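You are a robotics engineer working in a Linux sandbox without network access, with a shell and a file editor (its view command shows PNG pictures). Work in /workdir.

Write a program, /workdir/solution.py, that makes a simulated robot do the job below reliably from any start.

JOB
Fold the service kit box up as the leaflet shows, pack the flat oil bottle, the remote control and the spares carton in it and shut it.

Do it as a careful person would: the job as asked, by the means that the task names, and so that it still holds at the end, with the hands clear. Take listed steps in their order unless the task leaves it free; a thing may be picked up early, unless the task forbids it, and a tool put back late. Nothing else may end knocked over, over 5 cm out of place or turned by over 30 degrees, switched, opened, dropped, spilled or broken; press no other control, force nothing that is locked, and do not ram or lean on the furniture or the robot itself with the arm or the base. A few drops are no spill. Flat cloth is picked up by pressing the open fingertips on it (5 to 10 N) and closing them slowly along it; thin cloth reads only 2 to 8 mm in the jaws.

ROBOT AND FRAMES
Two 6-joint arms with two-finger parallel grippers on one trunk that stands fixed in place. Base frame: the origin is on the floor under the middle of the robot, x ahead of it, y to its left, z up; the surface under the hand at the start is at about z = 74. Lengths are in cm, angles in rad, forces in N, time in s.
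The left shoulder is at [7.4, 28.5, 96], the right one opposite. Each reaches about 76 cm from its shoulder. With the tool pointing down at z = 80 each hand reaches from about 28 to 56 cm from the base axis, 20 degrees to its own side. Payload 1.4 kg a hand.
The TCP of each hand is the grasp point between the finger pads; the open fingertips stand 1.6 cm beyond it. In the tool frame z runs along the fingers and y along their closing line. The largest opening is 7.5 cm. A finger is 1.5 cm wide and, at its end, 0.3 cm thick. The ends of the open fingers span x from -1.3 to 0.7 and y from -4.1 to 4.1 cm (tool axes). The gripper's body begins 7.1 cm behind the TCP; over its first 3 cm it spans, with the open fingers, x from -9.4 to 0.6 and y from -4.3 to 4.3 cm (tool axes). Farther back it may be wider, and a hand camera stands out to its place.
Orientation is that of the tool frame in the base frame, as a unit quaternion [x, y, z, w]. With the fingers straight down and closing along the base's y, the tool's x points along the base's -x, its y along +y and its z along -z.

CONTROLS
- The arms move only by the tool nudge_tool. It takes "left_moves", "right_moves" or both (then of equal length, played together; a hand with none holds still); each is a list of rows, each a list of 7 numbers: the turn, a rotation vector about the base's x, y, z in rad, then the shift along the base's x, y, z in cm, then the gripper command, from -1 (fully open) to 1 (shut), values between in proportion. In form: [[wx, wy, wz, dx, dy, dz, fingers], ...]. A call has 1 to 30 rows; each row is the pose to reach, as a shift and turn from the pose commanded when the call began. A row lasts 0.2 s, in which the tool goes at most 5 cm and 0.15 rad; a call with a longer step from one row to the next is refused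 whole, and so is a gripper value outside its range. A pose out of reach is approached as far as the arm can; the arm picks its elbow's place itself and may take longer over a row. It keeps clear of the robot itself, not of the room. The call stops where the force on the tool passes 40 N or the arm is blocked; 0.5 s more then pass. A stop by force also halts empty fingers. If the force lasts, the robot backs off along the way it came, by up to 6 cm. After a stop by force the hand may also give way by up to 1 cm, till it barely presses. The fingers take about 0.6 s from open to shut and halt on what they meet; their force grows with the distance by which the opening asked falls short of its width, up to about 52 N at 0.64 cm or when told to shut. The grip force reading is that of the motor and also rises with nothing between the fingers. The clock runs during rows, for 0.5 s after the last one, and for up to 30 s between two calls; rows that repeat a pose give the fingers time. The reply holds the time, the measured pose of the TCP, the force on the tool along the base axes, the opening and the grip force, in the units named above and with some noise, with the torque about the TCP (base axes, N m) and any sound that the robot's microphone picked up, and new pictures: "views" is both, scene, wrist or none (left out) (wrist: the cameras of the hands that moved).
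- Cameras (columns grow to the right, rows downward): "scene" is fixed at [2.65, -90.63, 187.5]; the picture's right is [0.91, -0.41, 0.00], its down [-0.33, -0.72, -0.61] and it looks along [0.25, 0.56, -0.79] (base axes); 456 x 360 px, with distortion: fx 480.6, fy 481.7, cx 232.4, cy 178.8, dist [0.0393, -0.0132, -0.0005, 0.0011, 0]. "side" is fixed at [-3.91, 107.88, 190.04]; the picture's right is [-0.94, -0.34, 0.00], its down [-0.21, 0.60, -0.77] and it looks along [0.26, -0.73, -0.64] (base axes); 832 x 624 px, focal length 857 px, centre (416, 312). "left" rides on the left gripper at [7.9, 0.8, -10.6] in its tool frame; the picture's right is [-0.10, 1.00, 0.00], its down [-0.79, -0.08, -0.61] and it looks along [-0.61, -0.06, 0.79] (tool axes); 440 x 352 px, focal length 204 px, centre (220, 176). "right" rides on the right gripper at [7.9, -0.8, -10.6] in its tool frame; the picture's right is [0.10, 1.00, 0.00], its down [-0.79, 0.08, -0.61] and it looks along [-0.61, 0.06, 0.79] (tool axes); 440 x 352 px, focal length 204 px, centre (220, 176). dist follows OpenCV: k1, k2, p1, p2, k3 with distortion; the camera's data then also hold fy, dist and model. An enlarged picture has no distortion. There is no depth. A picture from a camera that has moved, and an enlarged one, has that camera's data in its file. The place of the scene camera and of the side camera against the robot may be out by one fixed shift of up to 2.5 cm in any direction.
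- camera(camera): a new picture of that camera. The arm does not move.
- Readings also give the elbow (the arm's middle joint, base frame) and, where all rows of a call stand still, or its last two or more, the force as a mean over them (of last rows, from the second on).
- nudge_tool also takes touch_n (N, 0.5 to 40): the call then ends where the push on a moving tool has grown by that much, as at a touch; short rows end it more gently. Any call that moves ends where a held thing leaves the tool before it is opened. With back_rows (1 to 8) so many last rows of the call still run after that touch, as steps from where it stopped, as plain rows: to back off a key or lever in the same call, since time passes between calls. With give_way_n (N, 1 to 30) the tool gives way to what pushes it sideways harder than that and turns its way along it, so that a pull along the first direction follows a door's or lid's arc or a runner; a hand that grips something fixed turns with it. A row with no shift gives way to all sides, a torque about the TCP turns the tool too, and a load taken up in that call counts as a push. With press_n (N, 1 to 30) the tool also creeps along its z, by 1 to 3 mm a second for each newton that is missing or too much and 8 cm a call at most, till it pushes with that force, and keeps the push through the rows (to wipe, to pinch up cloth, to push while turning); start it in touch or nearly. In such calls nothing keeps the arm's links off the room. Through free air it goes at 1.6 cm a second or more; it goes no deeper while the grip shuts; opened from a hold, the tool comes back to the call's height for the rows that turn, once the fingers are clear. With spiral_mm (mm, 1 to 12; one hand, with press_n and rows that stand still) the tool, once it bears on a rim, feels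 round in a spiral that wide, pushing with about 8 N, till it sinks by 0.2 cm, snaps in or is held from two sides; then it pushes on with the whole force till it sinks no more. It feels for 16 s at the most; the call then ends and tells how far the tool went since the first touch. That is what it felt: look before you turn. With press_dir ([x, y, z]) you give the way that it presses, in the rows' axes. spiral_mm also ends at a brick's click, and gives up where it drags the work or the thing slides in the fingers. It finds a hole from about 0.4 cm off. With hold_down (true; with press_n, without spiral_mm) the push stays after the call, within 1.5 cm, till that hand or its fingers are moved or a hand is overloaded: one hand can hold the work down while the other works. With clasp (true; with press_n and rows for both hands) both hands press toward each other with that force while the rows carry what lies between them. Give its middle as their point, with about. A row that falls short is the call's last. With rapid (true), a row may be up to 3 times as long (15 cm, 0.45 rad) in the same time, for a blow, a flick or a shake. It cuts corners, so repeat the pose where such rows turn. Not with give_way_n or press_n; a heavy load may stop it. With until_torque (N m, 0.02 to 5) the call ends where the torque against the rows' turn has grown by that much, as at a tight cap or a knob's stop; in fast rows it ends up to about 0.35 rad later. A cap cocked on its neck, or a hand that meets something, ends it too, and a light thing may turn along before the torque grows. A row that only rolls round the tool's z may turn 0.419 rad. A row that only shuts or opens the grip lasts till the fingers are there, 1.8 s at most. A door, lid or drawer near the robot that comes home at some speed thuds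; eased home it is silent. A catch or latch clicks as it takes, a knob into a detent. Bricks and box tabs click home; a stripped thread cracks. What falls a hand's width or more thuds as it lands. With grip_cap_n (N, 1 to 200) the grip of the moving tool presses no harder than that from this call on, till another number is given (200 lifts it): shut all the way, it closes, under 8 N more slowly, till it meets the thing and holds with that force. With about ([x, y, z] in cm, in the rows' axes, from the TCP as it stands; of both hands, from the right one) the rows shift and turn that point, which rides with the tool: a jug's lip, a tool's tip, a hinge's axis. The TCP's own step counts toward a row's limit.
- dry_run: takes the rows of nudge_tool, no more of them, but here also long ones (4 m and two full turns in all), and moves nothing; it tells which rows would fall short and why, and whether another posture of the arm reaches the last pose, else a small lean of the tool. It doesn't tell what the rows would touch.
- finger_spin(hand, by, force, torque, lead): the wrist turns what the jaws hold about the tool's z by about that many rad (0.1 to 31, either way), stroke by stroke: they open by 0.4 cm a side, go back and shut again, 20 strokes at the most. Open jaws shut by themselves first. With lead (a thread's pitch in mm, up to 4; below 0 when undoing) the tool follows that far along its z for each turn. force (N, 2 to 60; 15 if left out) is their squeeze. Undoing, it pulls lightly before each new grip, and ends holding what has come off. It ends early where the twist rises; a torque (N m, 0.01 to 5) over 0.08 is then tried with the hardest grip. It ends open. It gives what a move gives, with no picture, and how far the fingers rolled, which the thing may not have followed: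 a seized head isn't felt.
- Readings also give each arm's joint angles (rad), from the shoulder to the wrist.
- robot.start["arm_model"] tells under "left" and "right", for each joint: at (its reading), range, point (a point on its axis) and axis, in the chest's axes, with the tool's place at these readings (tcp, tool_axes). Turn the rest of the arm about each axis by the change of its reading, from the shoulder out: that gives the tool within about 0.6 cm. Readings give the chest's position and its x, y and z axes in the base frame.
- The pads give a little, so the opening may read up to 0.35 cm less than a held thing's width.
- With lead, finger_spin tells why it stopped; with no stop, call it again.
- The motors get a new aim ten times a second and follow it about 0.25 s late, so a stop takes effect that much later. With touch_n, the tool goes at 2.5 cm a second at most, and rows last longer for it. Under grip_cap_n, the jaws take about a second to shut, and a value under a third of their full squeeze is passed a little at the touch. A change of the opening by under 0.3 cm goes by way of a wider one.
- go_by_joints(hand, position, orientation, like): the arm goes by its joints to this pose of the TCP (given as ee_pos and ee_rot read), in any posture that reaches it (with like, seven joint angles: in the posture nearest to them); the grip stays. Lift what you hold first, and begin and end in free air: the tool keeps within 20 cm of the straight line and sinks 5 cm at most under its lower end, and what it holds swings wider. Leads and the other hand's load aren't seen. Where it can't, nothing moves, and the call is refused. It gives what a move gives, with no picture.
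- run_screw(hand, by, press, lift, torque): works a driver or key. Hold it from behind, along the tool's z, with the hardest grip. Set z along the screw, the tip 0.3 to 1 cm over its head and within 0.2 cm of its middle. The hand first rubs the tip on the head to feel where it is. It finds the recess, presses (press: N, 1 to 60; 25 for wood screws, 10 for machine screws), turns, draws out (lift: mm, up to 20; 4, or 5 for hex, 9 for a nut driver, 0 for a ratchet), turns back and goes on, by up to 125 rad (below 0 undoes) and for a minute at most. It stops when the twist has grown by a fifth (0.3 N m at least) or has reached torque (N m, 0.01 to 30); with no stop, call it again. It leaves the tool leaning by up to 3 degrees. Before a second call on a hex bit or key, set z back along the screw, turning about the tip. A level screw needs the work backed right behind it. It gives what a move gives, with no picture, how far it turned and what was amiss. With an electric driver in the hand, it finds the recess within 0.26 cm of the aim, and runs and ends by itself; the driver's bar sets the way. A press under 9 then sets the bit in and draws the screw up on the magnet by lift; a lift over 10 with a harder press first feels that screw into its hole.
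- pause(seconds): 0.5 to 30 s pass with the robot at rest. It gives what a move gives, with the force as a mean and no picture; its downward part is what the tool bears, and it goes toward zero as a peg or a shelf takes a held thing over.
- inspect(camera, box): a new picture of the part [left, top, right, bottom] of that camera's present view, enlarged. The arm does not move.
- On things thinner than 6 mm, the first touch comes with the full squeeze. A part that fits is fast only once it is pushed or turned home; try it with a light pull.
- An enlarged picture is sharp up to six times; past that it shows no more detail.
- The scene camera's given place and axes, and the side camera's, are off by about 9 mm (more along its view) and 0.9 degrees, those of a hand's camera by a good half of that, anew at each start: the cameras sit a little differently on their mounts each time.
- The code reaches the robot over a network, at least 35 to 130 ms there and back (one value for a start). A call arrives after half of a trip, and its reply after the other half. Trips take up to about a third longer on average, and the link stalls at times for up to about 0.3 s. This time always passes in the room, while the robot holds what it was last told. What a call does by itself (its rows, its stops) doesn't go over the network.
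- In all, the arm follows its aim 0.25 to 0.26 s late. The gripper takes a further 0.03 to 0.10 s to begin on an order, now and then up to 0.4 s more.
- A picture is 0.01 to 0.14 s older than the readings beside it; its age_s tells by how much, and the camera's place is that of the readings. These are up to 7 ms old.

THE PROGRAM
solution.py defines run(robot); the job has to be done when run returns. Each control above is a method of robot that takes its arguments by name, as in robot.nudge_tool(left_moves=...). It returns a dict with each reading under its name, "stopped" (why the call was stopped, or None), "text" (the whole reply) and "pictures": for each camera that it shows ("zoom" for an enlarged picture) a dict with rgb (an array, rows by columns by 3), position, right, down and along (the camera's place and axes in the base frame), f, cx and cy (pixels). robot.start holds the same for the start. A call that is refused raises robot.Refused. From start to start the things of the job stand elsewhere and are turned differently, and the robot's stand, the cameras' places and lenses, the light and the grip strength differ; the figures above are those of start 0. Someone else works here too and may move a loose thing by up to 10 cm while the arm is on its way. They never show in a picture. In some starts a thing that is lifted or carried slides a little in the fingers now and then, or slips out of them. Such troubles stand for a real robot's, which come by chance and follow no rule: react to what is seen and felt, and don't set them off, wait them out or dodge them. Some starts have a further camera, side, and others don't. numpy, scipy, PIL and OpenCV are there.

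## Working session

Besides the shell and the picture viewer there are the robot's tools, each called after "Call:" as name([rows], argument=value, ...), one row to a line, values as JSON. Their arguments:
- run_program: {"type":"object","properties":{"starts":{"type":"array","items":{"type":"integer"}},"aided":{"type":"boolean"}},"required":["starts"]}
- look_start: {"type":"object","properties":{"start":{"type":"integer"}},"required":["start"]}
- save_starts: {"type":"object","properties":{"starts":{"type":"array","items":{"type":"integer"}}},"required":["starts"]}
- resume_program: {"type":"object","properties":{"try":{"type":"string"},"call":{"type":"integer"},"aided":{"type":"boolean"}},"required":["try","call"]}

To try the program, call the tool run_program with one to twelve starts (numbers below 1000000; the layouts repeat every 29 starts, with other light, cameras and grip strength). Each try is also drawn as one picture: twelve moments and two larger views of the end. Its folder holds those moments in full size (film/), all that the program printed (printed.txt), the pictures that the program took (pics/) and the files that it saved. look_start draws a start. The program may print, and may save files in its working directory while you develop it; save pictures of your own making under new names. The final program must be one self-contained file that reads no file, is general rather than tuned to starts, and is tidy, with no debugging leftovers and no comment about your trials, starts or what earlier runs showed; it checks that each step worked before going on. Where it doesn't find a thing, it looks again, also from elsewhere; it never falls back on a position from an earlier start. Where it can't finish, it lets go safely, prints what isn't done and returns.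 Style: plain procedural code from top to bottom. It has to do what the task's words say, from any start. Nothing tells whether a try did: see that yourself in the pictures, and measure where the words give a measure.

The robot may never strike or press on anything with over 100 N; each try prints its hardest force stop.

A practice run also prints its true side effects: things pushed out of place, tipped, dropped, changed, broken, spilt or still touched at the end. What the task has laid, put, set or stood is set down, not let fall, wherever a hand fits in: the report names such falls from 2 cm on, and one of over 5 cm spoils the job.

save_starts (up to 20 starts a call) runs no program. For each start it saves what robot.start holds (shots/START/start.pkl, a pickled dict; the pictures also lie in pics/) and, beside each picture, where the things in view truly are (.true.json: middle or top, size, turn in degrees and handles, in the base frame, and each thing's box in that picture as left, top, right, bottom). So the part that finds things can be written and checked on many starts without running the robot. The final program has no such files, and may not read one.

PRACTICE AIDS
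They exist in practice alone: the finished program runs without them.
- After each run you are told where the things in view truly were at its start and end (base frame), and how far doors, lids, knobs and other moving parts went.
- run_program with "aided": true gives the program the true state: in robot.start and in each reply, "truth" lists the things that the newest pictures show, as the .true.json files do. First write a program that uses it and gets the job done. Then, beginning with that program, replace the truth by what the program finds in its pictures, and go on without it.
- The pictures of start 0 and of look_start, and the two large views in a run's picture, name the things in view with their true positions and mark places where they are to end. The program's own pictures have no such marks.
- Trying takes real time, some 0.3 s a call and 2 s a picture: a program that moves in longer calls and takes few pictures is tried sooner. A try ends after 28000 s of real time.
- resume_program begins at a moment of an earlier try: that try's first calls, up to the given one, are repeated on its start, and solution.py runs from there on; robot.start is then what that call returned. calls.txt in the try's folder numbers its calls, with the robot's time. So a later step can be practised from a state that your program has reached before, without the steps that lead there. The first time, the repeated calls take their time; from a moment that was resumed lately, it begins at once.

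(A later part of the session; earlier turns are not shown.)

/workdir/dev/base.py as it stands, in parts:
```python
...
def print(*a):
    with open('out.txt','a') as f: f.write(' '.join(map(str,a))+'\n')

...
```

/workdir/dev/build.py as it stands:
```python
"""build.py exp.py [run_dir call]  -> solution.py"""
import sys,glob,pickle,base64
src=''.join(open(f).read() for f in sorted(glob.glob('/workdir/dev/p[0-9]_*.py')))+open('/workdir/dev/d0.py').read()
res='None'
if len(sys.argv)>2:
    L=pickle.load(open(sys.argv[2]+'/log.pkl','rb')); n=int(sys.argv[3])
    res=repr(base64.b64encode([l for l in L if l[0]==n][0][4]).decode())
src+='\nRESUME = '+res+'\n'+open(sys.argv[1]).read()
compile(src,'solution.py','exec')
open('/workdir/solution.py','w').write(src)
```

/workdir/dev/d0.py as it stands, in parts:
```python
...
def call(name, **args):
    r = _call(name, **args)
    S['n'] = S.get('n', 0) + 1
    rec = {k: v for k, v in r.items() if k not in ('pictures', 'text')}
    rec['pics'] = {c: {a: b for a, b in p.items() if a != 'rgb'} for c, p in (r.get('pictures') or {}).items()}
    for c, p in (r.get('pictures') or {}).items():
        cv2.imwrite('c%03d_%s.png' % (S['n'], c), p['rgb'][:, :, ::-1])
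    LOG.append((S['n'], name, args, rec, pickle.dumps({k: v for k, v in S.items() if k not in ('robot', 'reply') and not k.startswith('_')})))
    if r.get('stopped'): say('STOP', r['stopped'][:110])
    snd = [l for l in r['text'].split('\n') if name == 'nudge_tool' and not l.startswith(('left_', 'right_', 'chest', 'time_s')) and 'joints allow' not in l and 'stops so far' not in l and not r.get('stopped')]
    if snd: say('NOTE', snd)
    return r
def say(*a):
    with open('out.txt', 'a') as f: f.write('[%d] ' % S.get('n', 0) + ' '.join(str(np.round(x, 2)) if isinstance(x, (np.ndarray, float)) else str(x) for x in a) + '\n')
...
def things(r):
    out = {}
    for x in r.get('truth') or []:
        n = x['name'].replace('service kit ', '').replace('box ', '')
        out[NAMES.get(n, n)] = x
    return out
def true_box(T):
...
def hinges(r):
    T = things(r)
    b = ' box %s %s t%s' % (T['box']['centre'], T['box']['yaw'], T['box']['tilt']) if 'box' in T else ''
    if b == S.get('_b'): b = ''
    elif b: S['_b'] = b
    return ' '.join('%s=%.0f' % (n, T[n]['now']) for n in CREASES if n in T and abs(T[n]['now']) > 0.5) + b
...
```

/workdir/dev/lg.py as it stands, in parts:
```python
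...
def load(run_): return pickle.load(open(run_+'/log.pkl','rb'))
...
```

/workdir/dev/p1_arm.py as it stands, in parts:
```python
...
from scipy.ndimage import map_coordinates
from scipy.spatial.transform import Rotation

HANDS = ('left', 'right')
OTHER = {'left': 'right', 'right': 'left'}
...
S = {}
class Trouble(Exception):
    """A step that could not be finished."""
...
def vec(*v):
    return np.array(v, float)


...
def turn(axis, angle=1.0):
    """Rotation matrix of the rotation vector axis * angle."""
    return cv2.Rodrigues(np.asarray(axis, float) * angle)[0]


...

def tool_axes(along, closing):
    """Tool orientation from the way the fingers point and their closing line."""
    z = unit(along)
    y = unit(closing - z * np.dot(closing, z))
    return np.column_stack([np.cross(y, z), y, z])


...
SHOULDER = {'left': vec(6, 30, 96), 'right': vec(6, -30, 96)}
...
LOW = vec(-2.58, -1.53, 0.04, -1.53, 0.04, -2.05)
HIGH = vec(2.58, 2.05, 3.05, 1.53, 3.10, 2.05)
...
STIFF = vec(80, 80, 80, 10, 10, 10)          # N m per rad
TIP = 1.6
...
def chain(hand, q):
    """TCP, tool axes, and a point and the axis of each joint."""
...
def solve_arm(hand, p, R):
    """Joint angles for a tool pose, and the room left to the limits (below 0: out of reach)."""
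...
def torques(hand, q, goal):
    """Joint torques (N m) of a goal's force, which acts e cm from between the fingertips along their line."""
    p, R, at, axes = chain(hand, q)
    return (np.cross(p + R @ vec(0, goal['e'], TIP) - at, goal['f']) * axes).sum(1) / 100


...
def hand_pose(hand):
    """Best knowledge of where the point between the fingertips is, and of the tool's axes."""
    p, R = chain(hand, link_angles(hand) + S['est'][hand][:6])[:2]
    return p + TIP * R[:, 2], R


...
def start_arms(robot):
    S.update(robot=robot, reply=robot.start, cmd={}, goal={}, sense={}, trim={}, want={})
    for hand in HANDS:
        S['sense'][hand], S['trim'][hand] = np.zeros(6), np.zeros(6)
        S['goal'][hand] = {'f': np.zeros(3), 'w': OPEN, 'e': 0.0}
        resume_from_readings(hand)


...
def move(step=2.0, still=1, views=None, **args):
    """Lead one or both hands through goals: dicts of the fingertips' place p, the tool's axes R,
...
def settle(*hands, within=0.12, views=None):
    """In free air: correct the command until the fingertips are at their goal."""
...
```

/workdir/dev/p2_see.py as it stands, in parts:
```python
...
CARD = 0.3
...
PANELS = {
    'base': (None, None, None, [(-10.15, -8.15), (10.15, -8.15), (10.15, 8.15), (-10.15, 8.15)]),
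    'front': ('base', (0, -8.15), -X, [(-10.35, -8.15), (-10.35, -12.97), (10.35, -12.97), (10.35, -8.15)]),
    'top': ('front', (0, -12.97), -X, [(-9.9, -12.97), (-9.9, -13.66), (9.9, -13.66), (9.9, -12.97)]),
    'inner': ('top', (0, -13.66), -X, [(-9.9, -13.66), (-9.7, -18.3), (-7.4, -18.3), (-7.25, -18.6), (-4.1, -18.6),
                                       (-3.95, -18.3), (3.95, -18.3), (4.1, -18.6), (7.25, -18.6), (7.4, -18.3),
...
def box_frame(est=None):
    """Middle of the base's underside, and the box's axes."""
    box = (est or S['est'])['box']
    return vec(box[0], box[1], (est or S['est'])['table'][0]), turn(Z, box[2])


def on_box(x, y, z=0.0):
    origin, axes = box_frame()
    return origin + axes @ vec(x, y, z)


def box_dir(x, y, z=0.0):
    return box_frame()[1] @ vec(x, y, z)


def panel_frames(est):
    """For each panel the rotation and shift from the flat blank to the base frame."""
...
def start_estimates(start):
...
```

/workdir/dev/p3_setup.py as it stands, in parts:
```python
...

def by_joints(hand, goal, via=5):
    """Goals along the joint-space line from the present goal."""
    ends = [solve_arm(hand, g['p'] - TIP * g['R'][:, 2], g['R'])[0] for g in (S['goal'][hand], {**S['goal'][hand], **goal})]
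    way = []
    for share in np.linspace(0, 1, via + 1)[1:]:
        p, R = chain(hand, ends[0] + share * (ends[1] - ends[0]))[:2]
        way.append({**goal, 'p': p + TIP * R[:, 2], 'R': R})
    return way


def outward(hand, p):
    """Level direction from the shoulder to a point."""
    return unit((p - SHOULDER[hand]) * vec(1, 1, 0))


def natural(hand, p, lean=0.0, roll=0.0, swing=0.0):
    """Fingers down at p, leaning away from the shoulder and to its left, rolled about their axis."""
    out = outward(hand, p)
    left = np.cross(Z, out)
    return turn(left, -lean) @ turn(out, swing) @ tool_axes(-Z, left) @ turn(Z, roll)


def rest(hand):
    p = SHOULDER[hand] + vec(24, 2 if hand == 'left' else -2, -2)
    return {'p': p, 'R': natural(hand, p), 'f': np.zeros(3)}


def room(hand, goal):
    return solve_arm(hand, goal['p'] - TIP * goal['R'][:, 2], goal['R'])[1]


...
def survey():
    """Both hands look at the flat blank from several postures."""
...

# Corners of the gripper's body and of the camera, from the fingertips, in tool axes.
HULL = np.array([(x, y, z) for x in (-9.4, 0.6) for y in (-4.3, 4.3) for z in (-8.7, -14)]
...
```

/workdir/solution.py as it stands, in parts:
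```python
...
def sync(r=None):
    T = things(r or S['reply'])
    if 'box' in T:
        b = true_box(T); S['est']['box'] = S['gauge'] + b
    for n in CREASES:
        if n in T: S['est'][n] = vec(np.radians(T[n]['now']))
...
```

View /workdir/start0/pics/000_side.png

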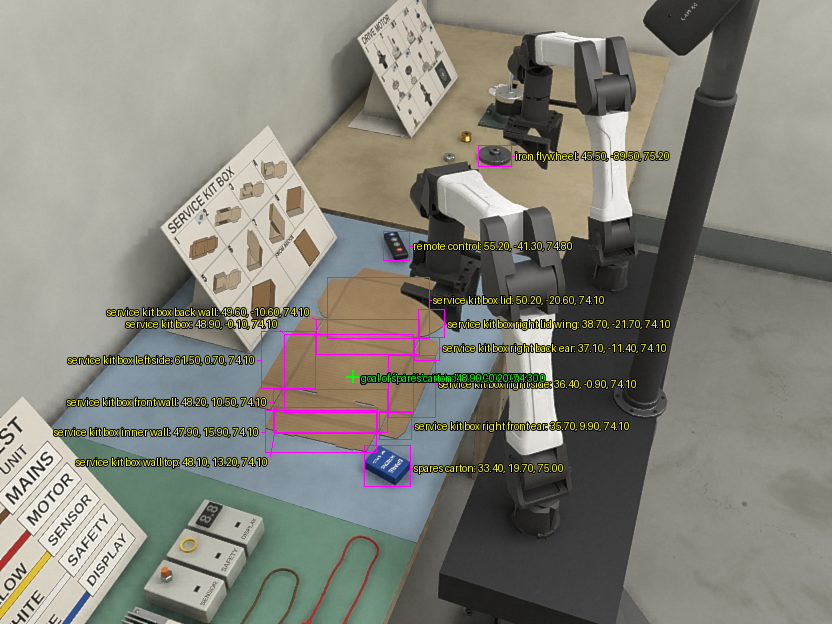

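```bash
cd /workdir; ls runs; ls runs/023_start16 runs/023_start16/pics | head -50; cat shots/16/pics/*scene*.true.json | head -c 6000; cat dev/e11.py; cat dev/mont.py; cat dev/lg.py
```

```text
003_start0
004_start16
004_start7
005_start7
006_start27
006_start7
006_start9
007_start7
008_start16
009_start16
010_start16
011_start16
012_start16
013_start16
014_start16
015_start16
016_start16
017_start16
018_start16
019_start16
020_start16
021_start16
022_start16
023_start16
runs/023_start16:
c059_right.png
c060_right.png
c061_right.png
c062_right.png
c063_right.png
c064_right.png
c065_right.png
c066_right.png
c068_right.png
c069_zoom.png
calls.txt
film
film.png
log.pkl
out.txt
pics
printed.txt
solution.py

runs/023_start16/pics:
087_right.json
087_right.png
088_right.json
088_right.png
089_right.json
089_right.png
090_right.json
090_right.png
091_right.json
091_right.png
092_right.json
092_right.png
093_right.json
093_right.png
094_right.json
094_right.png
097_right.json
097_right.png
098_zoom.json
098_zoom.png
{"time_s": 0.0, "things": [{"name": "service kit box", "centre": [49.7, -14.3, 74.1], "size": [20.3, 16.3, 0.3], "yaw": 5.0, "tilt": 0, "foot_top_z": [74.0, 74.3], "box": [201, 180, 289, 247]}, {"name": "flat oil bottle", "centre": [41.7, -41.0, 75.0], "size": [3.8, 10.7, 2.0], "yaw": 180.0, "tilt": 0, "foot_top_z": [74.0, 76.0], "box": [226, 287, 249, 335]}, {"name": "service kit box inside", "top": [49.7, -14.1, 74.3], "size": [17.6, 12.6], "yaw": 5.0}, {"name": "remote control", "centre": [53.2, -39.0, 74.8], "size": [3.6, 9.6, 1.7], "yaw": 79.0, "tilt": 0, "foot_top_z": [74.0, 75.7], "box": [263, 282, 305, 301]}, {"name": "spares carton", "centre": [49.3, 28.2, 75.0], "size": [4.4, 6.6, 2.0], "yaw": -173.0, "tilt": 0, "foot_top_z": [74.0, 76.0], "box": [204, 103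, 222, 122]}, {"name": "service kit box left lid wing", "centre": [36.2, 5.5, 74.1], "handles": [[34.7, 6.4, 74.1]], "moves": "turns", "axis": [-0.1, 1.0, 0.0], "pivot": [38.0, 5.3, 74.1], "now": 0.0, "shut_open": [90.0, 0.0], "box": [175, 151, 197, 184]}, {"name": "service kit box left back ear", "centre": [36.2, -5.0, 74.1], "handles": [[36.9, -2.9, 74.1]], "moves": "turns", "axis": [1.0, 0.1, 0.0], "pivot": [36.4, -7.7, 74.1], "now": 0.0, "shut_open": [90.0, 0.0], "box": [183, 185, 200, 203]}, {"name": "service kit box left side", "centre": [37.2, -15.5, 74.1], "moves": "turns", "axis": [-0.1, 1.0, 0.0], "pivot": [39.6, -15.2, 74.1], "now": 0.0, "shut_open": [90.0, 0.0], "box": [184, 199, 217, 251]}, {"name": "service kit box lid", "centre": [47.7, 6.3, 74.1], "moves": "turns", "axis": [1.0, 0.1, 0.0], "pivot": [48.4, -1.4, 74.1], "now": 0.0, "shut_open": [90.0, 0.0], "box": [185, 136, 259, 185]}, {"name": "service kit box back wall", "centre": [48.7, -3.7, 74.1], "moves": "turns", "axis": [1.0, 0.1, 0.0], "pivot": [48.9, -6.1, 74.1], "now": -0.0, "shut_open": [90.0, 0.0], "box": [197, 169, 267, 198]}, {"name": "service kit box lid flap", "centre": [46.8, 15.8, 74.1], "handles": [[46.7, 17.0, 74.1]], "moves": "turns", "axis": [1.0, 0.1, 0.0], "pivot": [47.0, 13.9, 74.1], "now": 0.0, "shut_open": [90.0, 0.0], "box": [187, 130, 241, 149]}, {"name": "service kit box left front ear", "centre": [38.2, -26.2, 74.1], "handles": [[39.4, -28.3, 74.1]], "moves": "turns", "axis": [-1.0, -0.1, 0.0], "pivot": [37.8, -23.3, 74.1], "now": -0.0, "shut_open": [90.0, 0.0], "box": [200, 246, 223, 270]}, {"name": "service kit box right lid wing", "centre": [59.2, 7.7, 74.1], "handles": [[60.4, 8.9, 74.1]], "moves": "turns", "axis": [0.1, -1.0, 0.0], "pivot": [57.4, 7.2, 74.1], "now": 0.0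, "shut_open": [90.0, 0.0], "box": [244, 137, 266, 168]}, {"name": "service kit box right back ear", "centre": [61.2, -2.6, 74.1], "handles": [[60.5, -0.6, 74.1]], "moves": "turns", "axis": [1.0, 0.1, 0.0], "pivot": [61.5, -5.3, 74.1], "now": 0.0, "shut_open": [90.0, 0.0], "box": [262, 165, 281, 181]}, {"name": "service kit box front wall", "centre": [50.7, -24.8, 74.1], "moves": "turns", "axis": [-1.0, -0.1, 0.0], "pivot": [50.4, -22.4, 74.1], "now": -0.0, "shut_open": [90.0, 0.0], "box": [218, 225, 298, 264]}, {"name": "service kit box wall top", "centre": [50.9, -27.5, 74.1], "moves": "turns", "axis": [-1.0, -0.1, 0.0], "pivot": [50.9, -27.2, 74.1], "now": -0.0, "shut_open": [90.0, 0.0], "box": [224, 241, 298, 265]}]}EST = {k: np.array(v) for k, v in {'box': [50.07272564582513, -14.46946259299777, 0.09355967856038551], 'table': [74.11422921227572], 'scene': [0.0, 0.0, 0.0, 0.0, 0.0, 0.0], 'side': [0.0, 0.0, 0.0, 0.0, 0.0, 0.0], 'left': [0.01033477129756877, -0.0020076649264333334, -0.018313132280953635, -0.0036129395601590944, 0.031042077016944673, 0.026132642690133198, -0.07087271735308244, 0.521113132095005, 0.6784925559457696, 0.00024810333779426945, 0.010782391763562578, 0.004739089578085639], 'right': [0.00720438269788902, -0.022463850724497, 0.006624492355107534, -0.02193512401900324, 0.034965633481838544, 0.0013507984141660715, -0.06167973086774518, -0.18000941362640754, -0.6548177029274579, 0.010991761435869862, 0.0025817489309837493, -0.001493475270889574], 'front': [0.0], 'top': [0.0], 'inner': [0.0], 'back': [0.0], 'lid': [0.0], 'flap': [0.0], 'side+': [0.0], 'ear+': [0.0], 'rear+': [0.0], 'wing+': [0.0], 'side-': [0.0], 'ear-': [0.0], 'rear-': [0.0], 'wing-': [0.0]}.items()}
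def main(robot):
    S['est']=EST
    for hand in HANDS:
        S['goal'][hand]['p'], S['goal'][hand]['R'] = hand_pose(hand)
    h='right'; y=-3
    R0=best(h,on_box(-12,y,0),-Z,box_dir(1,0)); sg=np.sign(R0[:,1]@box_dir(1,0))
    first=True
    for cap,N,phi,top in ((10,20,0,14),(7,14,0,14),(10,20,20,14),(14,24,0,14),(10,20,0,35)):
        say('---',cap,N,phi)
        def at(x,z,a,w=5.4,**k):
            T=turn(box_dir(0,1),np.radians(a))
            return dict(p=on_box(x,y,z)-T@box_dir(w/2,0),R=T@turn(box_dir(1,0),np.radians(phi))@R0,**k)
        if first: move(step=4,right=by_joints(h,dict(at(-9.6,5,-3,6),w=6)),grip_cap_n=cap)
        first=False
        move(right=dict(at(-9.6,1,-3,6),w=6),grip_cap_n=cap); settle(h)
        move(step=.4,right=[at(-9.6,.3,-3,6),dict(f=-N*Z)],views='wrist',still=2); tips(h)
        move(right=[dict(at(-9.6,.3,-3),w=5.0)],views='wrist',still=3); tips(h)
        move(right=[dict(w=4.0)],views='wrist',still=3); tips(h)
        for a in (0,4,9,top):
            move(step=.4,right=at(-9.6,.3,a,e=sg*2.7),views='wrist',still=1); tips(h,a)
        move(right=dict(w=6.2),views='wrist',still=2); tips(h)
        move(step=1,right=[dict(f=0*Z,e=0),at(-9.6,3,0)])
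import sys,cv2,numpy as np,glob,os
def mont(fs,out='tmp/a.png',cols=3,w=520,gamma=0.75):
    ims=[]
    for f in fs:
        i=cv2.imread(f) if isinstance(f,str) else f
        i=cv2.resize(i,(w,int(w*0.78)),interpolation=cv2.INTER_AREA if i.shape[1]>w else cv2.INTER_CUBIC)
        i=np.clip((i/255.)**gamma*255,0,255).astype('u1')
        if isinstance(f,str): cv2.putText(i,os.path.basename(f)[:-4],(4,16),0,0.5,(0,255,255),1)
        ims.append(i)
    while len(ims)%cols: ims.append(ims[0]*0)
    cv2.imwrite(out,np.vstack([np.hstack(ims[i:i+cols]) for i in range(0,len(ims),cols)]))
if __name__=='__main__':
    mont(sys.argv[3:],cols=int(sys.argv[1]),w=int(sys.argv[2]))
import sys,glob,pickle
exec(''.join(open(f).read() for f in sorted(glob.glob('/workdir/dev/p[0-9]_*.py')))+open('/workdir/dev/d0.py').read())
np.set_printoptions(suppress=True,linewidth=200,precision=2)
def load(run_): return pickle.load(open(run_+'/log.pkl','rb'))
STD=('stopped','truth','pics','time_s','chest position','chest axes')
if __name__=='__main__':
  for n,name,kw,r,st in load(sys.argv[1]):
    if int(sys.argv[2])<=n<=int(sys.argv[3]):
        s=pickle.loads(st)
        print(n,name,r.get('time_s'),{k:v for k,v in r.items() if k not in STD and not (k.split('_')[0] in HANDS and k.split('_',1)[1] in('ee_pos','ee_rot','ft_force','ft_torque','grip_width','finger_force','joint angles','elbow','mean force'))})
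        for h in HANDS:
            if h+'_moves' in kw: print('   ',h,len(kw[h+'_moves']),'cmd',s['cmd'][h][0],'read',r[h+'_ee_pos'],'q',read_joints(h,r),'dq',1000*(solve_arm(h,*s['cmd'][h])[0]-read_joints(h,r)),'F',r[h+'_ft_force'],r[h+'_ft_torque'])
```

```bash
cd /workdir; cat > dev/lay.py <<'E'
import json,glob,numpy as np
def layout(s):
    T={}
    for f in glob.glob('/workdir/shots/%d/pics/*.true.json'%s):
        for t in json.load(open(f))['things']: T[t['name']]=t
    return T
if __name__=='__main__':
  for s in range(29):
    T=layout(s); b=T['service kit box']
    print(s,b['centre'][:2],b['yaw'],'|',*['%s %s %d'%(n[:6],T[n]['centre'][:2],T[n]['yaw']) for n in ('flat oil bottle','remote control','spares carton') if n in T], 'side' if glob.glob('/workdir/shots/%d/pics/*side.png'%s) else '')
E
python3 dev/lay.py; cat dev/e3.py; cat dev/top.py | head -40
```

```text
0 [48.9, -0.1] -176.0 | flat o [38.3, -40.5] 87 remote [55.2, -41.3] 37 spares [33.4, 19.7] 76 side
1 [47.8, 7.6] 152.0 | flat o [37.1, -31.6] -77 remote [54.3, -29.3] 152 spares [39.7, 40.6] -98 side
2 [40.8, -7.7] -23.0 | flat o [50.7, -31.5] -105 remote [65.4, -14.6] 118 spares [32.8, 39.2] -15 side
3 [46.6, -1.6] 11.0 | flat o [39.4, -27.7] 108 remote [56.3, -26.2] -169 spares [48.0, 41.8] 125 side
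4 [46.8, 1.0] -4.0 | flat o [44.3, -25.2] 159 remote [76.1, -19.7] -80 spares [48.8, 39.9] -19 side
5 [44.8, -10.8] -5.0 | flat o [35.2, -37.0] 23 remote [65.1, -43.8] -157 spares [34.3, 33.0] 34 side
6 [48.4, -14.9] -3.0 | flat o [48.4, -36.0] 0 remote [58.5, -37.7] -82 spares [30.1, 27.9] -66 side
7 [41.3, -7.9] -10.0 | flat o [42.3, -39.9] 101 remote [30.0, -34.9] -107 spares [30.3, 27.5] -177 side
8 [46.2, -12.2] 16.0 | flat o [32.3, -36.2] -27 remote [57.0, -36.5] 95 spares [37.7, 32.2] -124 side
9 [41.1, -7.5] -7.0 | flat o [39.0, -33.7] -113 remote [55.6, -32.0] 30 spares [44.3, 31.9] 162 side
10 [45.5, -19.4] -30.0 | flat o [43.0, -46.3] 85 remote [64.0, -44.0] 3 spares [52.6, 27.1] -137 side
11 [33.7, -17.7] -24.0 | flat o [41.4, -55.2] 158 remote [54.9, -40.0] 40 spares [40.1, 21.8] -42 side
12 [39.0, -18.0] -34.0 | flat o [25.2, -40.1] 148 remote [58.5, -38.9] -55 spares [56.5, 19.2] 0 side
13 [41.3, -12.5] 5.0 | flat o [47.3, -35.9] -123 remote [70.9, -25.4] 51 spares [64.3, 30.0] -40 side
14 [47.6, -1.7] -3.0 | flat o [28.5, -24.2] 167 remote [38.6, -27.3] 150 spares [34.5, 36.1] 168 side
15 [47.0, -3.3] 10.0 | flat o [45.6, -27.3] 63 remote [63.9, -25.0] -162 spares [72.3, 28.3] -117 side
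16 [49.7, -14.3] 5.0 | flat o [41.7, -41.0] 180 remote [53.2, -39.0] 79 spares [49.3, 28.2] -173 side
17 [45.3, -8.2] -7.0 | flat o [37.4, -34.8] -87 remote [60.0, -34.1] 91 spares [36.9, 25.2] -63 side
18 [47.5, -9.7] 22.0 | flat o [41.0, -34.3] -98 remote [65.9, -32.5] 118 spares [60.0, 38.2] -22 side
19 [38.1, 8.0] 169.0 | flat o [37.4, -36.7] -6 remote [53.7, -28.5] -50 spares [51.4, 33.3] -1 side
20 [43.0, -7.5] 20.0 | flat o [37.0, -33.1] 134 remote [64.7, -29.6] -19 spares [41.6, 41.1] -154 side
21 [51.2, -11.6] 32.0 | flat o [44.4, -39.0] -172 remote [69.2, -38.4] -81 spares [49.0, 27.9] 100 side
22 [41.1, 8.3] -173.0 | flat o [66.3, -25.1] -105 remote [48.2, -31.6] 36 spares [39.1, 35.6] 65 side
23 [38.4, -16.5] -4.0 | flat o [30.4, -47.3] 116 remote [46.7, -41.6] -79 spares [46.7, 23.0] -159 side
24 [46.2, -6.3] -14.0 | flat o [50.8, -44.7] -162 remote [49.3, -32.3] -111 spares [52.9, 37.3] 112 side
25 [50.3, -16.5] 1.0 | flat o [38.0, -40.3] -55 remote [58.1, -43.2] -102 spares [52.1, 20.9] -111 side
26 [52.7, 5.4] 33.0 | flat o [48.0, -24.1] 152 remote [60.8, -22.4] 107 spares [71.5, 45.0] 120 side
27 [37.8, -1.9] 20.0 | flat o [40.1, -39.2] -120 remote [61.6, -24.4] 15 spares [56.7, 36.7] -85 side
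28 [44.3, -2.1] -14.0 | flat o [41.6, -30.6] 89 remote [33.3, -23.2] 75 spares [41.1, 36.1] 19 side
EST = {k: np.array(v) for k, v in {'box': [50.07272564582513, -14.46946259299777, 0.09355967856038551], 'table': [74.11422921227572], 'scene': [0.0, 0.0, 0.0, 0.0, 0.0, 0.0], 'side': [0.0, 0.0, 0.0, 0.0, 0.0, 0.0], 'left': [0.01033477129756877, -0.0020076649264333334, -0.018313132280953635, -0.0036129395601590944, 0.031042077016944673, 0.026132642690133198, -0.07087271735308244, 0.521113132095005, 0.6784925559457696, 0.00024810333779426945, 0.010782391763562578, 0.004739089578085639], 'right': [0.00720438269788902, -0.022463850724497, 0.006624492355107534, -0.02193512401900324, 0.034965633481838544, 0.0013507984141660715, -0.06167973086774518, -0.18000941362640754, -0.6548177029274579, 0.010991761435869862, 0.0025817489309837493, -0.001493475270889574], 'front': [0.0], 'top': [0.0], 'inner': [0.0], 'back': [0.0], 'lid': [0.0], 'flap': [0.0], 'side+': [0.0], 'ear+': [0.0], 'rear+': [0.0], 'wing+': [0.0], 'side-': [0.0], 'ear-': [0.0], 'rear-': [0.0], 'wing-': [0.0]}.items()}
def best(h,p,z,y):
    return max((tool_axes(z,s*y) for s in (1,-1)), key=lambda R: room(h,dict(p=p,R=R)))
def main(robot):
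    for hand in HANDS:
        S['goal'][hand]['p'], S['goal'][hand]['R'] = hand_pose(hand)
    S['est']=EST
    for hand in HANDS:
        S['goal'][hand]['p'], S['goal'][hand]['R'] = hand_pose(hand)
    move(step=4,right=by_joints('right',rest('right')))
    p=on_box(-1,6.5,3); R=best('left',p,box_dir(0,-.55,-1), box_dir(1,0))
    move(step=4,left=by_joints('left',dict(p=p+6*Z,R=R,w=6.5))); move(left=dict(p=p)); settle('left'); 
    move(left=[dict(p=on_box(-1,6.5,.5)),dict(f=-10*Z)],still=2); show('left')
    R=best('right',on_box(-16,-3,0),box_dir(.4,0,-1), box_dir(-1,0))
    move(step=4,right=by_joints('right',dict(p=on_box(-15.6,-3,8),R=R,w=0))); move(right=dict(p=on_box(-15.6,-3,1))); settle('right'); show('right')
    move(step=.4,right=dict(p=on_box(-15.6,-3,0.05),f=-1*Z),views='wrist'); show('right')
    move(step=.4,right=dict(f=box_dir(3,0,-1)),views='wrist'); show('right')
    for x,z,f in ((-15.2,.1,4),(-15.2,.4,4),(-15.1,.9,4),(-14.7,1.6,3),(-13.5,2.4,2),(-12,2.8,1),(-10.4,2.8,1)):
        move(step=.4,right=dict(p=on_box(x,-3,z),f=box_dir(f,0,0)),views='wrist'); show('right')
    peek(cam='scene')
    for x,z in ((-13,3),(-16,3),(-9,2.8),(-16,3),(-7.5,2.4),(-16,3)):
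        move(step=1,right=dict(p=on_box(x,-3,z),f=0*Z),views='wrist'); show('right')
    peek(cam='scene')
import sys; sys.path.insert(0,'/workdir/dev')
from lg import *
from mont import mont
def top(p,z,ext,Sc):
    v=take_view('scene',p)
    xs=np.arange(ext[1],ext[0],-1/Sc); ys=np.arange(ext[3],ext[2],-1/Sc)
    Yg,Xg=np.meshgrid(ys,xs); uv=project(v,(v['at'],v['axes']),np.stack([Xg,Yg,Xg*0+z],-1)).astype('f4')
    o=cv2.remap(np.ascontiguousarray(v['rgb'][:,:,::-1]),uv[...,0],uv[...,1],cv2.INTER_LINEAR)
    for x in range(-20,121,10):
        for y in range(-70,71,10): cv2.circle(o,(int((ext[3]-y)*Sc),int((ext[1]-x)*Sc)),2 if (x%50==0 and y==0) else 1,(0,0,255),-1)
    return o
if __name__=='__main__':
    ims=[]
    for s in (1,7,15,16,17,18,19,21,22,23,24,27):
        st=pickle.load(open(f'shots/{s}/start.pkl','rb')); o=top(st['pictures']['side'],74,(10,105,-60,60),3.3); cv2.putText(o,str(s),(4,16),0,.6,(0,255,255),2); ims.append(o)
    cv2.imwrite('tmp/a.png',np.vstack([np.hstack(ims[i:i+4]) for i in (0,4,8)]))
    st=pickle.load(open('shots/0/start.pkl','rb'))
    def ray(c,u,v):
        p=st['pictures'][c]; return p['position'],unit(picture_axes(p)@vec((u-p['cx'])/p['f'],(v-p['cy'])/p['f'],1))
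    for z in (88,89.3,91):
        for u,v in ((438,571),(570,238),(619,617),(655,256)):
            o,d=ray('side',u,v); print(z,o+d*(z-o[2])/d[2],end=' ')
        print()
    o,d=ray('side',438,571); P=o+d*(89.3-o[2])/d[2]
    o,d=ray('side',438,599); print('under',o+d*np.linalg.norm((P-o)[:2])/np.linalg.norm(d[:2]))
    # leaflet, start 0
    B=[]
    for u,v in ((251,351),(337,238)):
        o,d=ray('side',u,v); B.append(o+d*(74-o[2])/d[2]); print('foot',B[-1])
    e=unit(B[1]-B[0]); o,d=ray('side',161,228); print('top',o+d*((B[0]-o)@e)/(d@e))
```

```bash
cd /workdir; python3 - <<'E'
import re
s=open('dev/p3_setup.py').read()
i=s.index('# Corners of the gripper')
s=s[:i]+'''# Corners of the gripper's body and of the camera, and balls round them, from the fingertips in tool axes.
HULL = np.array([(x, y, z) for x in (-9.4, 0.6) for y in (-4.3, 4.3) for z in (-8.7, -14)]
                + [(x, y, z) for x in (6, 10) for y in (-3, 3) for z in (-11.5, -15)])
BALLS = np.array([(0, 0, -1, 1), (-1, 0, -4, 2), (-3, 0, -7, 3), (-2, 2, -10.5, 3), (-2, -2, -10.5, 3), (-7, 2, -10.5, 3),
                  (-7, -2, -10.5, 3), (-4.5, 0, -14, 4.5), (3.5, 0, -13, 3), (8.3, 0, -13.3, 3.3)])


def arm_balls(hand, goal):
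    """Middles and radii of balls that hold the arm at a goal."""
    at = chain(hand, solve_arm(hand, goal['p'] - TIP * goal['R'][:, 2], goal['R'])[0])[2]
    arm = [at[4]] + [at[3] + share * (at[2] - at[3]) for share in (0, 0.25, 0.5, 0.75, 1)]
    tips = [goal['p'] + goal['R'] @ vec(0, s * goal['w'] / 2, z) for s in (1, -1) for z in (-1, -4, -7)]
    return np.vstack([goal['p'] + BALLS[:, :3] @ goal['R'].T, arm, tips]), np.r_[BALLS[:, 3], [4.5] * 6, [1, 1.5, 2] * 2]


def gap(a, b):
    return (cdist(a[0], b[0]) - a[1][:, None] - b[1]).min()


def swept(hand, goals):
    return tuple(map(np.concatenate, zip(*[arm_balls(hand, goal) for goal in goals])))


def margin(hand, goal):
    """Room to the joint limits, the bench and the robot's own stand; above 0 the goal can be used."""
    q, left = solve_arm(hand, goal['p'] - TIP * goal['R'][:, 2], goal['R'])
    if left < 0.03:
        return left - 0.03
    p, _, at, _ = chain(hand, q)
    if np.any(goal['f']):
        aim = q + torques(hand, q, goal) / STIFF
        left = min(left, (aim - LOW).min(), (HIGH - aim).min(), (12 - np.linalg.norm(chain(hand, aim)[0] - p)) / 10)
    hull = goal['p'] + HULL @ goal['R'].T
    points, radius = np.vstack([hull, at[3:5]]), np.r_[np.full(len(hull), 1.5), 5.5, 5.5]
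    stand = np.maximum.reduce([points[:, 0] - 15, points[:, 2] - 89.3, np.abs(points[:, 1]) - 42]) - radius
    return min(left - 0.03, stand.min() / 20, (hull[:, 2].min() - S['est']['table'][0] - 1) / 20)


def ranked(hand, way, options, cost):
    """The options whose way(hand, *option) the hand can follow, as (merit, option, goals), best first."""
    found = []
    for option in itertools.product(*options):
        goals, least = way(hand, *option), 0.2
        for goal in goals:
            least = min(least, margin(hand, goal))
            if least < 0:
                break
        else:
            found.append((least - cost(*option), option, goals))
    return sorted(found, key=lambda f: -f[0])


def choose(way, options, cost, hands=HANDS):
    """The hand and the options that suit a way best."""
    found = [(f[0], hand, f[1]) for hand in hands for f in ranked(hand, way, options, cost)[:1]]
    if not found:
        raise Trouble('no hand can reach the work')
    return max(found)[1:]


def aim(tip, R, w=0.0, finger=0, f=(0, 0, 0)):
    """The goal that puts one fingertip (1 or -1; 0 for their middle) at tip."""
    return {'p': tip - finger * w / 2 * R[:, 1], 'R': R, 'w': w, 'e': finger * w / 2, 'f': vec(*f)}


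def above(goal, height):
    return {**goal, 'p': goal['p'] + height * Z, 'f': np.zeros(3)}


def choose_pair(way, options, cost, spots, force):
    """A hand and options for the work, and the goal with which the other hand holds the card down meanwhile.
    spots lists (price, point) where it may do so."""
    def holding(hand, spot, lean, roll, swing):
        return [aim(spots[spot][1], natural(hand, spots[spot][1], lean, roll, swing), f=-force * Z)]

    best = -np.inf, None
    for hand in HANDS:
        works = ranked(hand, way, options, cost)[:40]
        holds = works and ranked(OTHER[hand], holding,
                                 (range(len(spots)), (-0.15, 0.05, 0.25, 0.45), np.arange(-1.6, 1.7, 0.8), (-0.25, 0, 0.25)),
                                 lambda spot, lean, roll, swing: spots[spot][0] + 0.4 * (lean ** 2 + swing ** 2))
        balls = [swept(OTHER[hand], h[2]) for h in holds]
        for merit, option, goals in works:
            busy = swept(hand, goals + [above(goals[0], 7), above(goals[-1], 7)])
            for hold, still in zip(holds, balls):
                if merit + hold[0] <= best[0]:
                    break
                free = gap(busy, still)
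                if free > 1 and merit + hold[0] + min(free - 4, 0) / 30 > best[0]:
                    best = merit + hold[0] + min(free - 4, 0) / 30, (hand, option, hold[2][0])
    if best[1] is None:
        raise Trouble('the two hands cannot reach the work together')
    return best[1]


def travel(hand, goal):
    """Through free air to a goal, clear of the other arm."""
    other = arm_balls(OTHER[hand], S['goal'][OTHER[hand]])
    now = {**S['goal'][hand], 'f': np.zeros(3)}
    goal = {**now, **goal}
    floor = min(now['p'][2], goal['p'][2]) - 1

    def drawn_in(g):
        p = g['p'] + 0.4 * (SHOULDER[hand] + 26 * outward(hand, g['p']) - g['p']) * vec(1, 1, 0) + 4 * Z
        return {**g, 'p': p}

    routes = []
    for stops in ([], [drawn_in(goal)], [drawn_in(now)], [drawn_in(now), drawn_in(goal)], [{**goal, **rest(hand)}]):
        ends = [now] + stops + [goal]
        way = [g for a, b in zip(ends, ends[1:]) for g in by_joints(hand, b, start=a)]
        way = [above(g, max(floor - g['p'][2], 0)) for g in way]
        fine = min(margin(hand, g) for g in way) > -0.03
        routes.append((min(gap(swept(hand, way[:-1]), other), 1.5) - 9 * (not fine) - len(routes) / 100, way))
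    move(step=4.5, **{hand: max(routes, key=lambda r: r[0])[1]})


def fingertip(hand):
    """Where the fingertip that does the work is."""
    p, R = hand_pose(hand)
    return p + S['goal'][hand]['e'] * R[:, 1]


def push(hand, goals, most=14, gain=0.6, **args):
    """Along the goals one by one, adding to their forces what the fingertip turns out to need."""
    more = np.zeros(3)
    for goal in goals:
        f = goal['f'] + more
        reply = move(step=0.7, **{hand: {**goal, 'f': f * min(1, most / (np.linalg.norm(f) + 1e-9))}}, **args)
        if reply['stopped']:
            raise Trouble('the %s hand was stopped while pushing' % hand)
        short = goal['p'] + goal['e'] * goal['R'][:, 1] - fingertip(hand)
        lever = np.column_stack([torques(hand, S['want'][hand], {**goal, 'f': d}) for d in np.eye(3)])
        more = S['goal'][hand]['f'] - goal['f'] + gain * np.linalg.solve(100 * lever.T @ (lever / STIFF[:, None]), short)
        trace(hand)
'''
s=s.replace('''def by_joints(hand, goal, via=5):
    """Goals along the joint-space line from the present goal."""
    ends = [solve_arm(hand, g['p'] - TIP * g['R'][:, 2], g['R'])[0] for g in (S['goal'][hand], {**S['goal'][hand], **goal})]''','''def by_joints(hand, goal, via=5, start=None):
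    """Goals along the joint-space line from the present goal."""
    start = start or S['goal'][hand]
    ends = [solve_arm(hand, g['p'] - TIP * g['R'][:, 2], g['R'])[0] for g in (start, {**start, **goal})]''')
open('dev/p3_setup.py','w').write(s)
s=open('dev/p1_arm.py').read()
s=s.replace('from scipy.spatial.transform','from scipy.spatial.distance import cdist\nfrom scipy.spatial.transform')
s=s.replace('''def tool_axes(along, closing):''','''def cross(a, b):
    """Cross product of two vectors, or of two lists of them."""
    return a[..., [1, 2, 0]] * b[..., [2, 0, 1]] - a[..., [2, 0, 1]] * b[..., [1, 2, 0]]


def tool_axes(along, closing):''')
s=s.replace('np.cross','cross')
open('dev/p1_arm.py','w').write(s)
for f in ('dev/p2_see.py','dev/p3_setup.py'):
    s=open(f).read().replace('np.cross','cross'); open(f,'w').write(s)
E
cat > dev/p4_fold.py <<'E'


# ---------------------------------------------------------------- folding

DEG = np.pi / 180
LENGTH = {'side': 4.82, 'wing': 4.05, 'flap': 3.92, 'ear': 5.98, 'rear': 5.53}


def crease(name):
    """A point of a panel's crease, its axis, the way the unfolded panel lies from it, and the inner normal there."""
    parent, point, axis, _ = PANELS[name]
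    R, t = panel_frames(S['est'])[parent]
    return t + R @ vec(*point, 0), R @ axis, R @ cross(Z, axis), R[:, 2]


def askew(axis, out, tilt, lean, finger):
    """Fingers down across a crease: tilted over it, leaning along it, the given finger on the outside."""
    return turn(axis, tilt) @ turn(out, lean) @ tool_axes(-Z, finger * out)


def pinch_up(name, places, press=20):
    """One fingertip stands just inside the crease while the other takes the panel's edge up."""
    at, axis, out, up = crease(name)
    length = LENGTH[name.strip('+-')]
    along = box_dir(*np.abs(PANELS[name][2]))

    def pose(place, lean, finger, tilt, w, force=0, height=0.0):
        return aim(at + place * along - 0.55 * out + (CARD / 2 + height) * up, askew(axis, out, tilt * DEG, lean, finger),
                   w, -finger, -force * Z)

    hand, option = choose(lambda hand, *o: [pose(*o, -3, length + 1.2, press), pose(*o, 30, length + 0.5, press)],
                          (places, np.arange(-0.4, 0.41, 0.1), (1, -1)),
                          lambda place, lean, finger: 0.01 * abs(place - np.mean(places)) + 0.6 * lean ** 2)
    say('pinch', name, hand, option)
    move(step=4.5, **{OTHER[hand]: by_joints(OTHER[hand], rest(OTHER[hand]))})
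    travel(hand, pose(*option, -3, length + 1.2, 0, 7))
    move(**{hand: pose(*option, -3, length + 1.2, 0, 0.7)}, grip_cap_n=12)
    settle(hand)
    move(step=0.4, still=2, **{hand: [pose(*option, -3, length + 1.2), pose(*option, -3, length + 1.2, press)]}); trace(hand)
    move(still=3, **{hand: {**pose(*option, -3, length + 0.55, press), 'w': length + 0.15}}); trace(hand)
    move(still=3, **{hand: {'w': length - 0.9}}); trace(hand)
    for tilt in (9, 20, 30):
        move(step=0.4, **{hand: {**pose(*option, tilt, length + 0.55, press), 'w': length - 0.9}}, views=V); trace(hand)
    move(still=2, **{hand: {'w': length + 1.4}})
    move(step=1, **{hand: [{'f': np.zeros(3)}, pose(*option, 15, length + 1.4, 0, 8)]}, grip_cap_n=200, views=V); trace(hand)


def take_hold(hand, hold):
    travel(hand, above(hold, 7))
    move(**{hand: above(hold, 0.5)})
    move(still=2, **{hand: hold})


def let_go(hand):
    move(**{hand: [{'f': np.zeros(3)}, above(S['goal'][hand], 7)]})


def push_over(name, places, spots, angle, wait):
    """The other hand holds the card while a finger takes a raised panel over to the angle."""
    at, axis, out, up = crease(name)
    length = LENGTH[name.strip('+-')]
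    along = box_dir(*np.abs(PANELS[name][2]))
    begin = S['est'][name][0] / DEG
    lap = np.clip(length * np.sin(begin * DEG) - 0.45, 0.5, 1.5)

    def pose(place, tilt, lean, finger, a, off=0.0):
        T = turn(axis, a * DEG)
        ray, normal = T @ out, T @ up
        if a < 90:
            tip = length * ray - CARD / 2 * normal - lap * up + off * out
            f = -out * np.clip((a - begin) / 25, 0, 1) * 4.7 / max(np.sin(a * DEG), 0.6)
        else:
            tip, f = (length - 1.4) * ray - (CARD / 2 + off) * normal, normal * 6.5
        return aim(at + place * along + tip, askew(axis, out, tilt, lean, finger), 6.5, finger, f * (off == 0))

    hand, option, hold = choose_pair(lambda hand, *o: [pose(*o, begin, 0.8), pose(*o, 90), pose(*o, angle)],
                                     (places, (-0.05, -0.2, -0.35), np.arange(-0.6, 0.61, 0.2), (1, -1)),
                                     lambda place, tilt, lean, finger: 0.005 * abs(place - np.mean(places)) + 0.3 * lean ** 2,
                                     spots, 22)
    say('push', name, hand, option, 'hold', box_frame()[1].T @ (hold['p'] - on_box(0, 0)), hold['R'][:, 2])
    move(step=4.5, **{hand: by_joints(hand, rest(hand))})
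    take_hold(OTHER[hand], hold); trace(OTHER[hand])
    start = pose(*option, begin, 0.8)
    travel(hand, above(start, 7))
    move(**{hand: start})
    settle(hand); trace(hand)
    push(hand, [pose(*option, a) for a in np.r_[np.linspace(begin + 8, 90, 6), np.linspace(105, angle, 4), angle]], views=V)
    call('pause', seconds=wait); trace(OTHER[hand])
    move(step=1, **{hand: [pose(*option, a, 0.1) for a in (angle - 20, 110, 90)] + [pose(*option, 80, 1), above(pose(*option, 80, 1), 7)]}, views=V)
    trace(hand)
    let_go(OTHER[hand])
    return hand
E
cat >> dev/d0.py <<'E'
V = 'wrist'
def trace(h, tag=''):
    r = S['reply']; o, A = box_frame(); g = S['goal'][h]; R = hand_pose(h)[1]
    f = lambda v, k=1: ','.join('%.*f' % (k, x) for x in v)
    z = A.T @ R[:, 2]; want = g['p'] + g['e'] * g['R'][:, 1]
    say(tag, h[0].upper(), f(A.T @ (want - o)), 'miss', f(A.T @ (fingertip(h) - want), 2), 'tilt', f(np.degrees(np.arctan2(z[:2], -z[2])), 0), 'w', r[h + '_grip_width'], '%.0fN' % r[h + '_finger_force'],
        'f', f(A.T @ g['f']), 'F', f(A.T @ vec(*r.get(h + '_mean force', r[h + '_ft_force']))), hinges(r))
def begin(robot):
    start_arms(robot); start_estimates(robot.start)
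    tb = true_box(things(robot.start)); S['est']['box'] = tb.copy()
    for h in HANDS: pass
    say('agree', survey()); S['gauge'] = S['est']['box'] - tb; say('gauge', S['gauge'], S['est']['table'])
def base_spots(xs, ys, x0, y0, k=0.01):
    return [(k * np.hypot(x - x0, y - y0), on_box(x, y, CARD)) for x in xs for y in ys]
E
cat dev/e2.py | head -30; grep -n "start_arms\|start_estimates" dev/*.py runs/008_start16/solution.py | head
```

```text
def main(robot):
    init(robot)
    T=things(robot.start); b=np.array(T['box']['centre']); a=np.radians(T['box']['yaw'])
    mid=b+Rz(a)@[0,6,0]
    rng=np.random.default_rng(1)
    park={'left':(np.array([22,38,96.]),tool([0,0,-1],[0,1,0]),-1),'right':(np.array([22,-38,96.]),tool([0,0,-1],[0,1,0]),-1)}
    for h in HANDS:
        o='left' if h=='right' else 'right'
        go(robot,**{o:park[o]})
        n=0
        while n<22:
            p=mid+[rng.uniform(-16,4),rng.uniform(-12,12),rng.uniform(7,20)]
            R=rotv([*rng.uniform(-.6,.6,2),0])@Rz(rng.uniform(-2.5,2.5))@tool([0,0,-1],[0,1,0])
            c=p+R@[7.9,0,-10.6]; al=R@[-.61,0,.79]
            if al[2]>-.5: continue
            hit=c+al*(74-c[2])/al[2]
            if np.linalg.norm((hit-mid)[:2])>12 or c[2]<88 or p[0]<27: continue
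            q0=ik(h,*S['cmd'][h])[0]; q,m=ik(h,p,R)
            if m<.1: continue
            way=[(*fk(h,q0+(q-q0)*f),-1 if n%4 else 1) for f in np.linspace(0,1,7)[1:]]
            if min(w[0][2] for w in way)<80: continue
            go(robot,**{h:way},views='wrist',step=4); show(h); n+=1
dev/d0.py:91:    start_arms(robot); start_estimates(robot.start)
dev/p1_arm.py:141:def start_arms(robot):
dev/p2_see.py:129:def start_estimates(start):
dev/t_cal.py:6:    start_estimates(st); S['est']['box']=true_box(T)+[1,-1,.02]; S['sense']={};S['goal']={h:{'f':np.zeros(3)} for h in HANDS}
runs/008_start16/solution.py:133:def start_arms(robot):
runs/008_start16/solution.py:364:def start_estimates(start):
runs/008_start16/solution.py:602:    start_estimates(robot.start); start_arms(robot)
```

```bash
cd /workdir; cat > dev/mock.py <<'E'
"""kinematic mock: python3 dev/mock.py start  (uses solution.py)"""
import sys,pickle,json,glob,os,time
sys.path.insert(0,'/workdir/dev')
from lay import layout
def load(path='/workdir/solution.py'):
    G={}; exec(compile(open(path).read(),path,'exec'),G); return G
class Mock:
    def __init__(s,G,n):
        s.G=G; s.start=pickle.load(open('/workdir/shots/%d/start.pkl'%n,'rb')); s.start['truth']=list(layout(n).values()); s.r=dict(s.start); s.t=0; s.calls=0
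    def nudge_tool(s,**k):
        G=s.G; np=G['np']; S=G['S']; r=dict(s.r); r['stopped']=None; r['text']=''; r['truth']=[]; r['pictures']={}
        for h in G['HANDS']:
            if h+'_moves' in k:
                q=S['want'][h].copy()
                if h=='left': q=(q-[0,0,0,0,np.pi,0])*[-1,1,1,1,-1,-1]
                r[h+'_joint angles']=[q[0],q[1],0,*q[2:]]; r[h+'_grip_width']=round(S['goal'][h]['w'],2); n=len(k[h+'_moves'])
        s.t+=0.2*n+0.7; s.calls+=1; s.r=r; return r
    def pause(s,seconds): s.t+=seconds; return s.r
    def inspect(s,**k): return s.r
    def camera(s,**k): return s.r
if __name__=='__main__':
    os.chdir('/workdir/tmp'); open('out.txt','w').close()
    G=load(); G['survey']=lambda: None; G['trace']=lambda *a: None; G['RESUME']=None
    m=Mock(G,int(sys.argv[1])); t=time.time(); G['run'](m); print(open('out.txt').read(), 'cpu %.1f'%(time.time()-t),'sim %.0f'%m.t,'calls',m.calls)
E
cat > dev/e16.py <<'E'
def main(robot):
    begin(robot)
    for name,s in (('side-',-1),('side+',1)):
        pinch_up(name,(-5,-2.5,0,2.5,5))
        S['est'][name]=vec(.35); sync(call('camera',camera='side'))
        push_over(name,(-5,-2.5,0,2.5,5),base_spots(-s*np.array([0,2,4,5.5]),(-6,-3,0,3,6),0,0),152,12)
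        sync(call('camera',camera='side')); say(hinges(S['reply']))
E
python3 dev/build.py dev/e16.py; python3 dev/mock.py 7
```

```text
[0] Traceback (most recent call last):
  File "/workdir/solution.py", line 832, in run
    main(robot)
    ~~~~^^^^^^^
  File "/workdir/solution.py", line 870, in main
    begin(robot)
    ~~~~~^^^^^^^
  File "/workdir/solution.py", line 861, in begin
    start_arms(robot); start_estimates(robot.start)
    ~~~~~~~~~~^^^^^^^
  File "/workdir/solution.py", line 146, in start_arms
    resume_from_readings(hand)
    ~~~~~~~~~~~~~~~~~~~~^^^^^^
  File "/workdir/solution.py", line 155, in resume_from_readings
    S['goal'][hand]['p'], S['goal'][hand]['R'] = hand_pose(hand)
                                                 ~~~~~~~~~^^^^^^
  File "/workdir/solution.py", line 130, in hand_pose
    p, R = chain(hand, link_angles(hand) + S['est'][hand][:6])[:2]
                                           ~^^^^^^^
KeyError: 'est'

 cpu 0.0 sim 0 calls 0
```

```bash
cd /workdir; sed -i 's/start_arms(robot); start_estimates(robot.start)/start_estimates(robot.start); start_arms(robot)/' dev/d0.py; python3 dev/build.py dev/e16.py; python3 dev/mock.py 7
```

```text
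[0] agree None
[0] gauge [0. 0. 0.] [74.]
[0] pinch side- right (0, np.float64(-1.1102230246251565e-16), 1)
[1] NOTE ['']
[2] NOTE ['']
[3] NOTE ['']
[4] NOTE ['']
[5] NOTE ['']
[6] NOTE ['']
[7] NOTE ['']
[8] NOTE ['']
[9] NOTE ['']
[10] NOTE ['']
[11] NOTE ['']
[12] push side- left (5, -0.2, np.float64(0.20000000000000007), -1) hold [ 2.  -3.   0.3] [-0.24  0.15 -0.96]
[13] NOTE ['']
[14] NOTE ['']
[15] NOTE ['']
[16] NOTE ['']
[17] NOTE ['']
[18] NOTE ['']
[19] NOTE ['']
[20] NOTE ['']
[21] NOTE ['']
[22] NOTE ['']
[23] NOTE ['']
[24] NOTE ['']
[25] NOTE ['']
[26] NOTE ['']
[27] NOTE ['']
[28] NOTE ['']
[29] NOTE ['']
[31] NOTE ['']
[32] NOTE ['']
[33] 
[33] pinch side+ right (-5, np.float64(-1.1102230246251565e-16), -1)
[34] NOTE ['']
[34] Traceback (most recent call last):
  File "/workdir/solution.py", line 832, in run
    main(robot)
    ~~~~^^^^^^^
  File "/workdir/solution.py", line 872, in main
    pinch_up(name,(-5,-2.5,0,2.5,5))
    ~~~~~~~~^^^^^^^^^^^^^^^^^^^^^^^^
  File "/workdir/solution.py", line 714, in pinch_up
    travel(hand, pose(*option, -3, length + 1.2, 0, 7))
    ~~~~~~^^^^^^^^^^^^^^^^^^^^^^^^^^^^^^^^^^^^^^^^^^^^^
  File "/workdir/solution.py", line 658, in travel
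    move(step=4.5, **{hand: max(routes, key=lambda r: r[0])[1]})
    ~~~~^^^^^^^^^^^^^^^^^^^^^^^^^^^^^^^^^^^^^^^^^^^^^^^^^^^^^^^^
  File "/workdir/solution.py", line 190, in move
    raise Trouble('the %s hand cannot reach %s' % (h, np.round(goal['p'], 1)))
Trouble: the right hand cannot reach [ 51.9 -14.8  81.1]

 cpu 2.5 sim 76 calls 31
```

```bash
cd /workdir; python3 - <<'E'
s=open('dev/p3_setup.py').read()
s=s.replace('''def above(goal, height):
    return {**goal, 'p': goal['p'] + height * Z, 'f': np.zeros(3)}
''','''def above(hand, goal, height):
    """A goal raised, and leant outward as far as the arm needs for that."""
    p = goal['p'] + height * Z
    tries = [{**goal, 'p': p, 'R': turn(cross(outward(hand, p), Z), lean) @ goal['R'], 'f': np.zeros(3)}
             for lean in np.arange(0, 0.5, 0.06)]
    return next((g for g in tries if room(hand, g) > 0.04), tries[0])
''')
s=s.replace('above(goals[0], 7), above(goals[-1], 7)','above(hand, goals[0], 7), above(hand, goals[-1], 7)').replace('[above(g, max(','[above(hand, g, max(')
open('dev/p3_setup.py','w').write(s)
s=open('dev/p4_fold.py').read()
s=s.replace('above(','above(hand, ')
s=s.replace('travel(hand, pose(*option, -3, length + 1.2, 0, 7))','travel(hand, above(hand, pose(*option, -3, length + 1.2), 7))').replace("pose(*option, 15, length + 1.4, 0, 8)","above(hand, pose(*option, 15, length + 1.4), 7)")
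open('dev/p4_fold.py','w').write(s)
s=open('dev/d0.py').read()
s=s.replace("if name == 'nudge_tool' and not","if l and name == 'nudge_tool' and not")
open('dev/d0.py','w').write(s)
E
python3 dev/build.py dev/e16.py; python3 dev/mock.py 7
```

```text
[0] agree None
[0] gauge [0. 0. 0.] [74.]
[0] pinch side- right (0, np.float64(-1.1102230246251565e-16), 1)
[12] push side- left (5, -0.2, np.float64(0.20000000000000007), -1) hold [ 2.  -3.   0.3] [-0.24  0.15 -0.96]
[33] 
[33] pinch side+ right (-5, np.float64(-1.1102230246251565e-16), -1)
[45] push side+ right (-5, -0.2, np.float64(0.4), -1) hold [-4.   3.   0.3] [ 0.03 -0.04 -1.  ]
[66] 
 cpu 4.5 sim 144 calls 60
```

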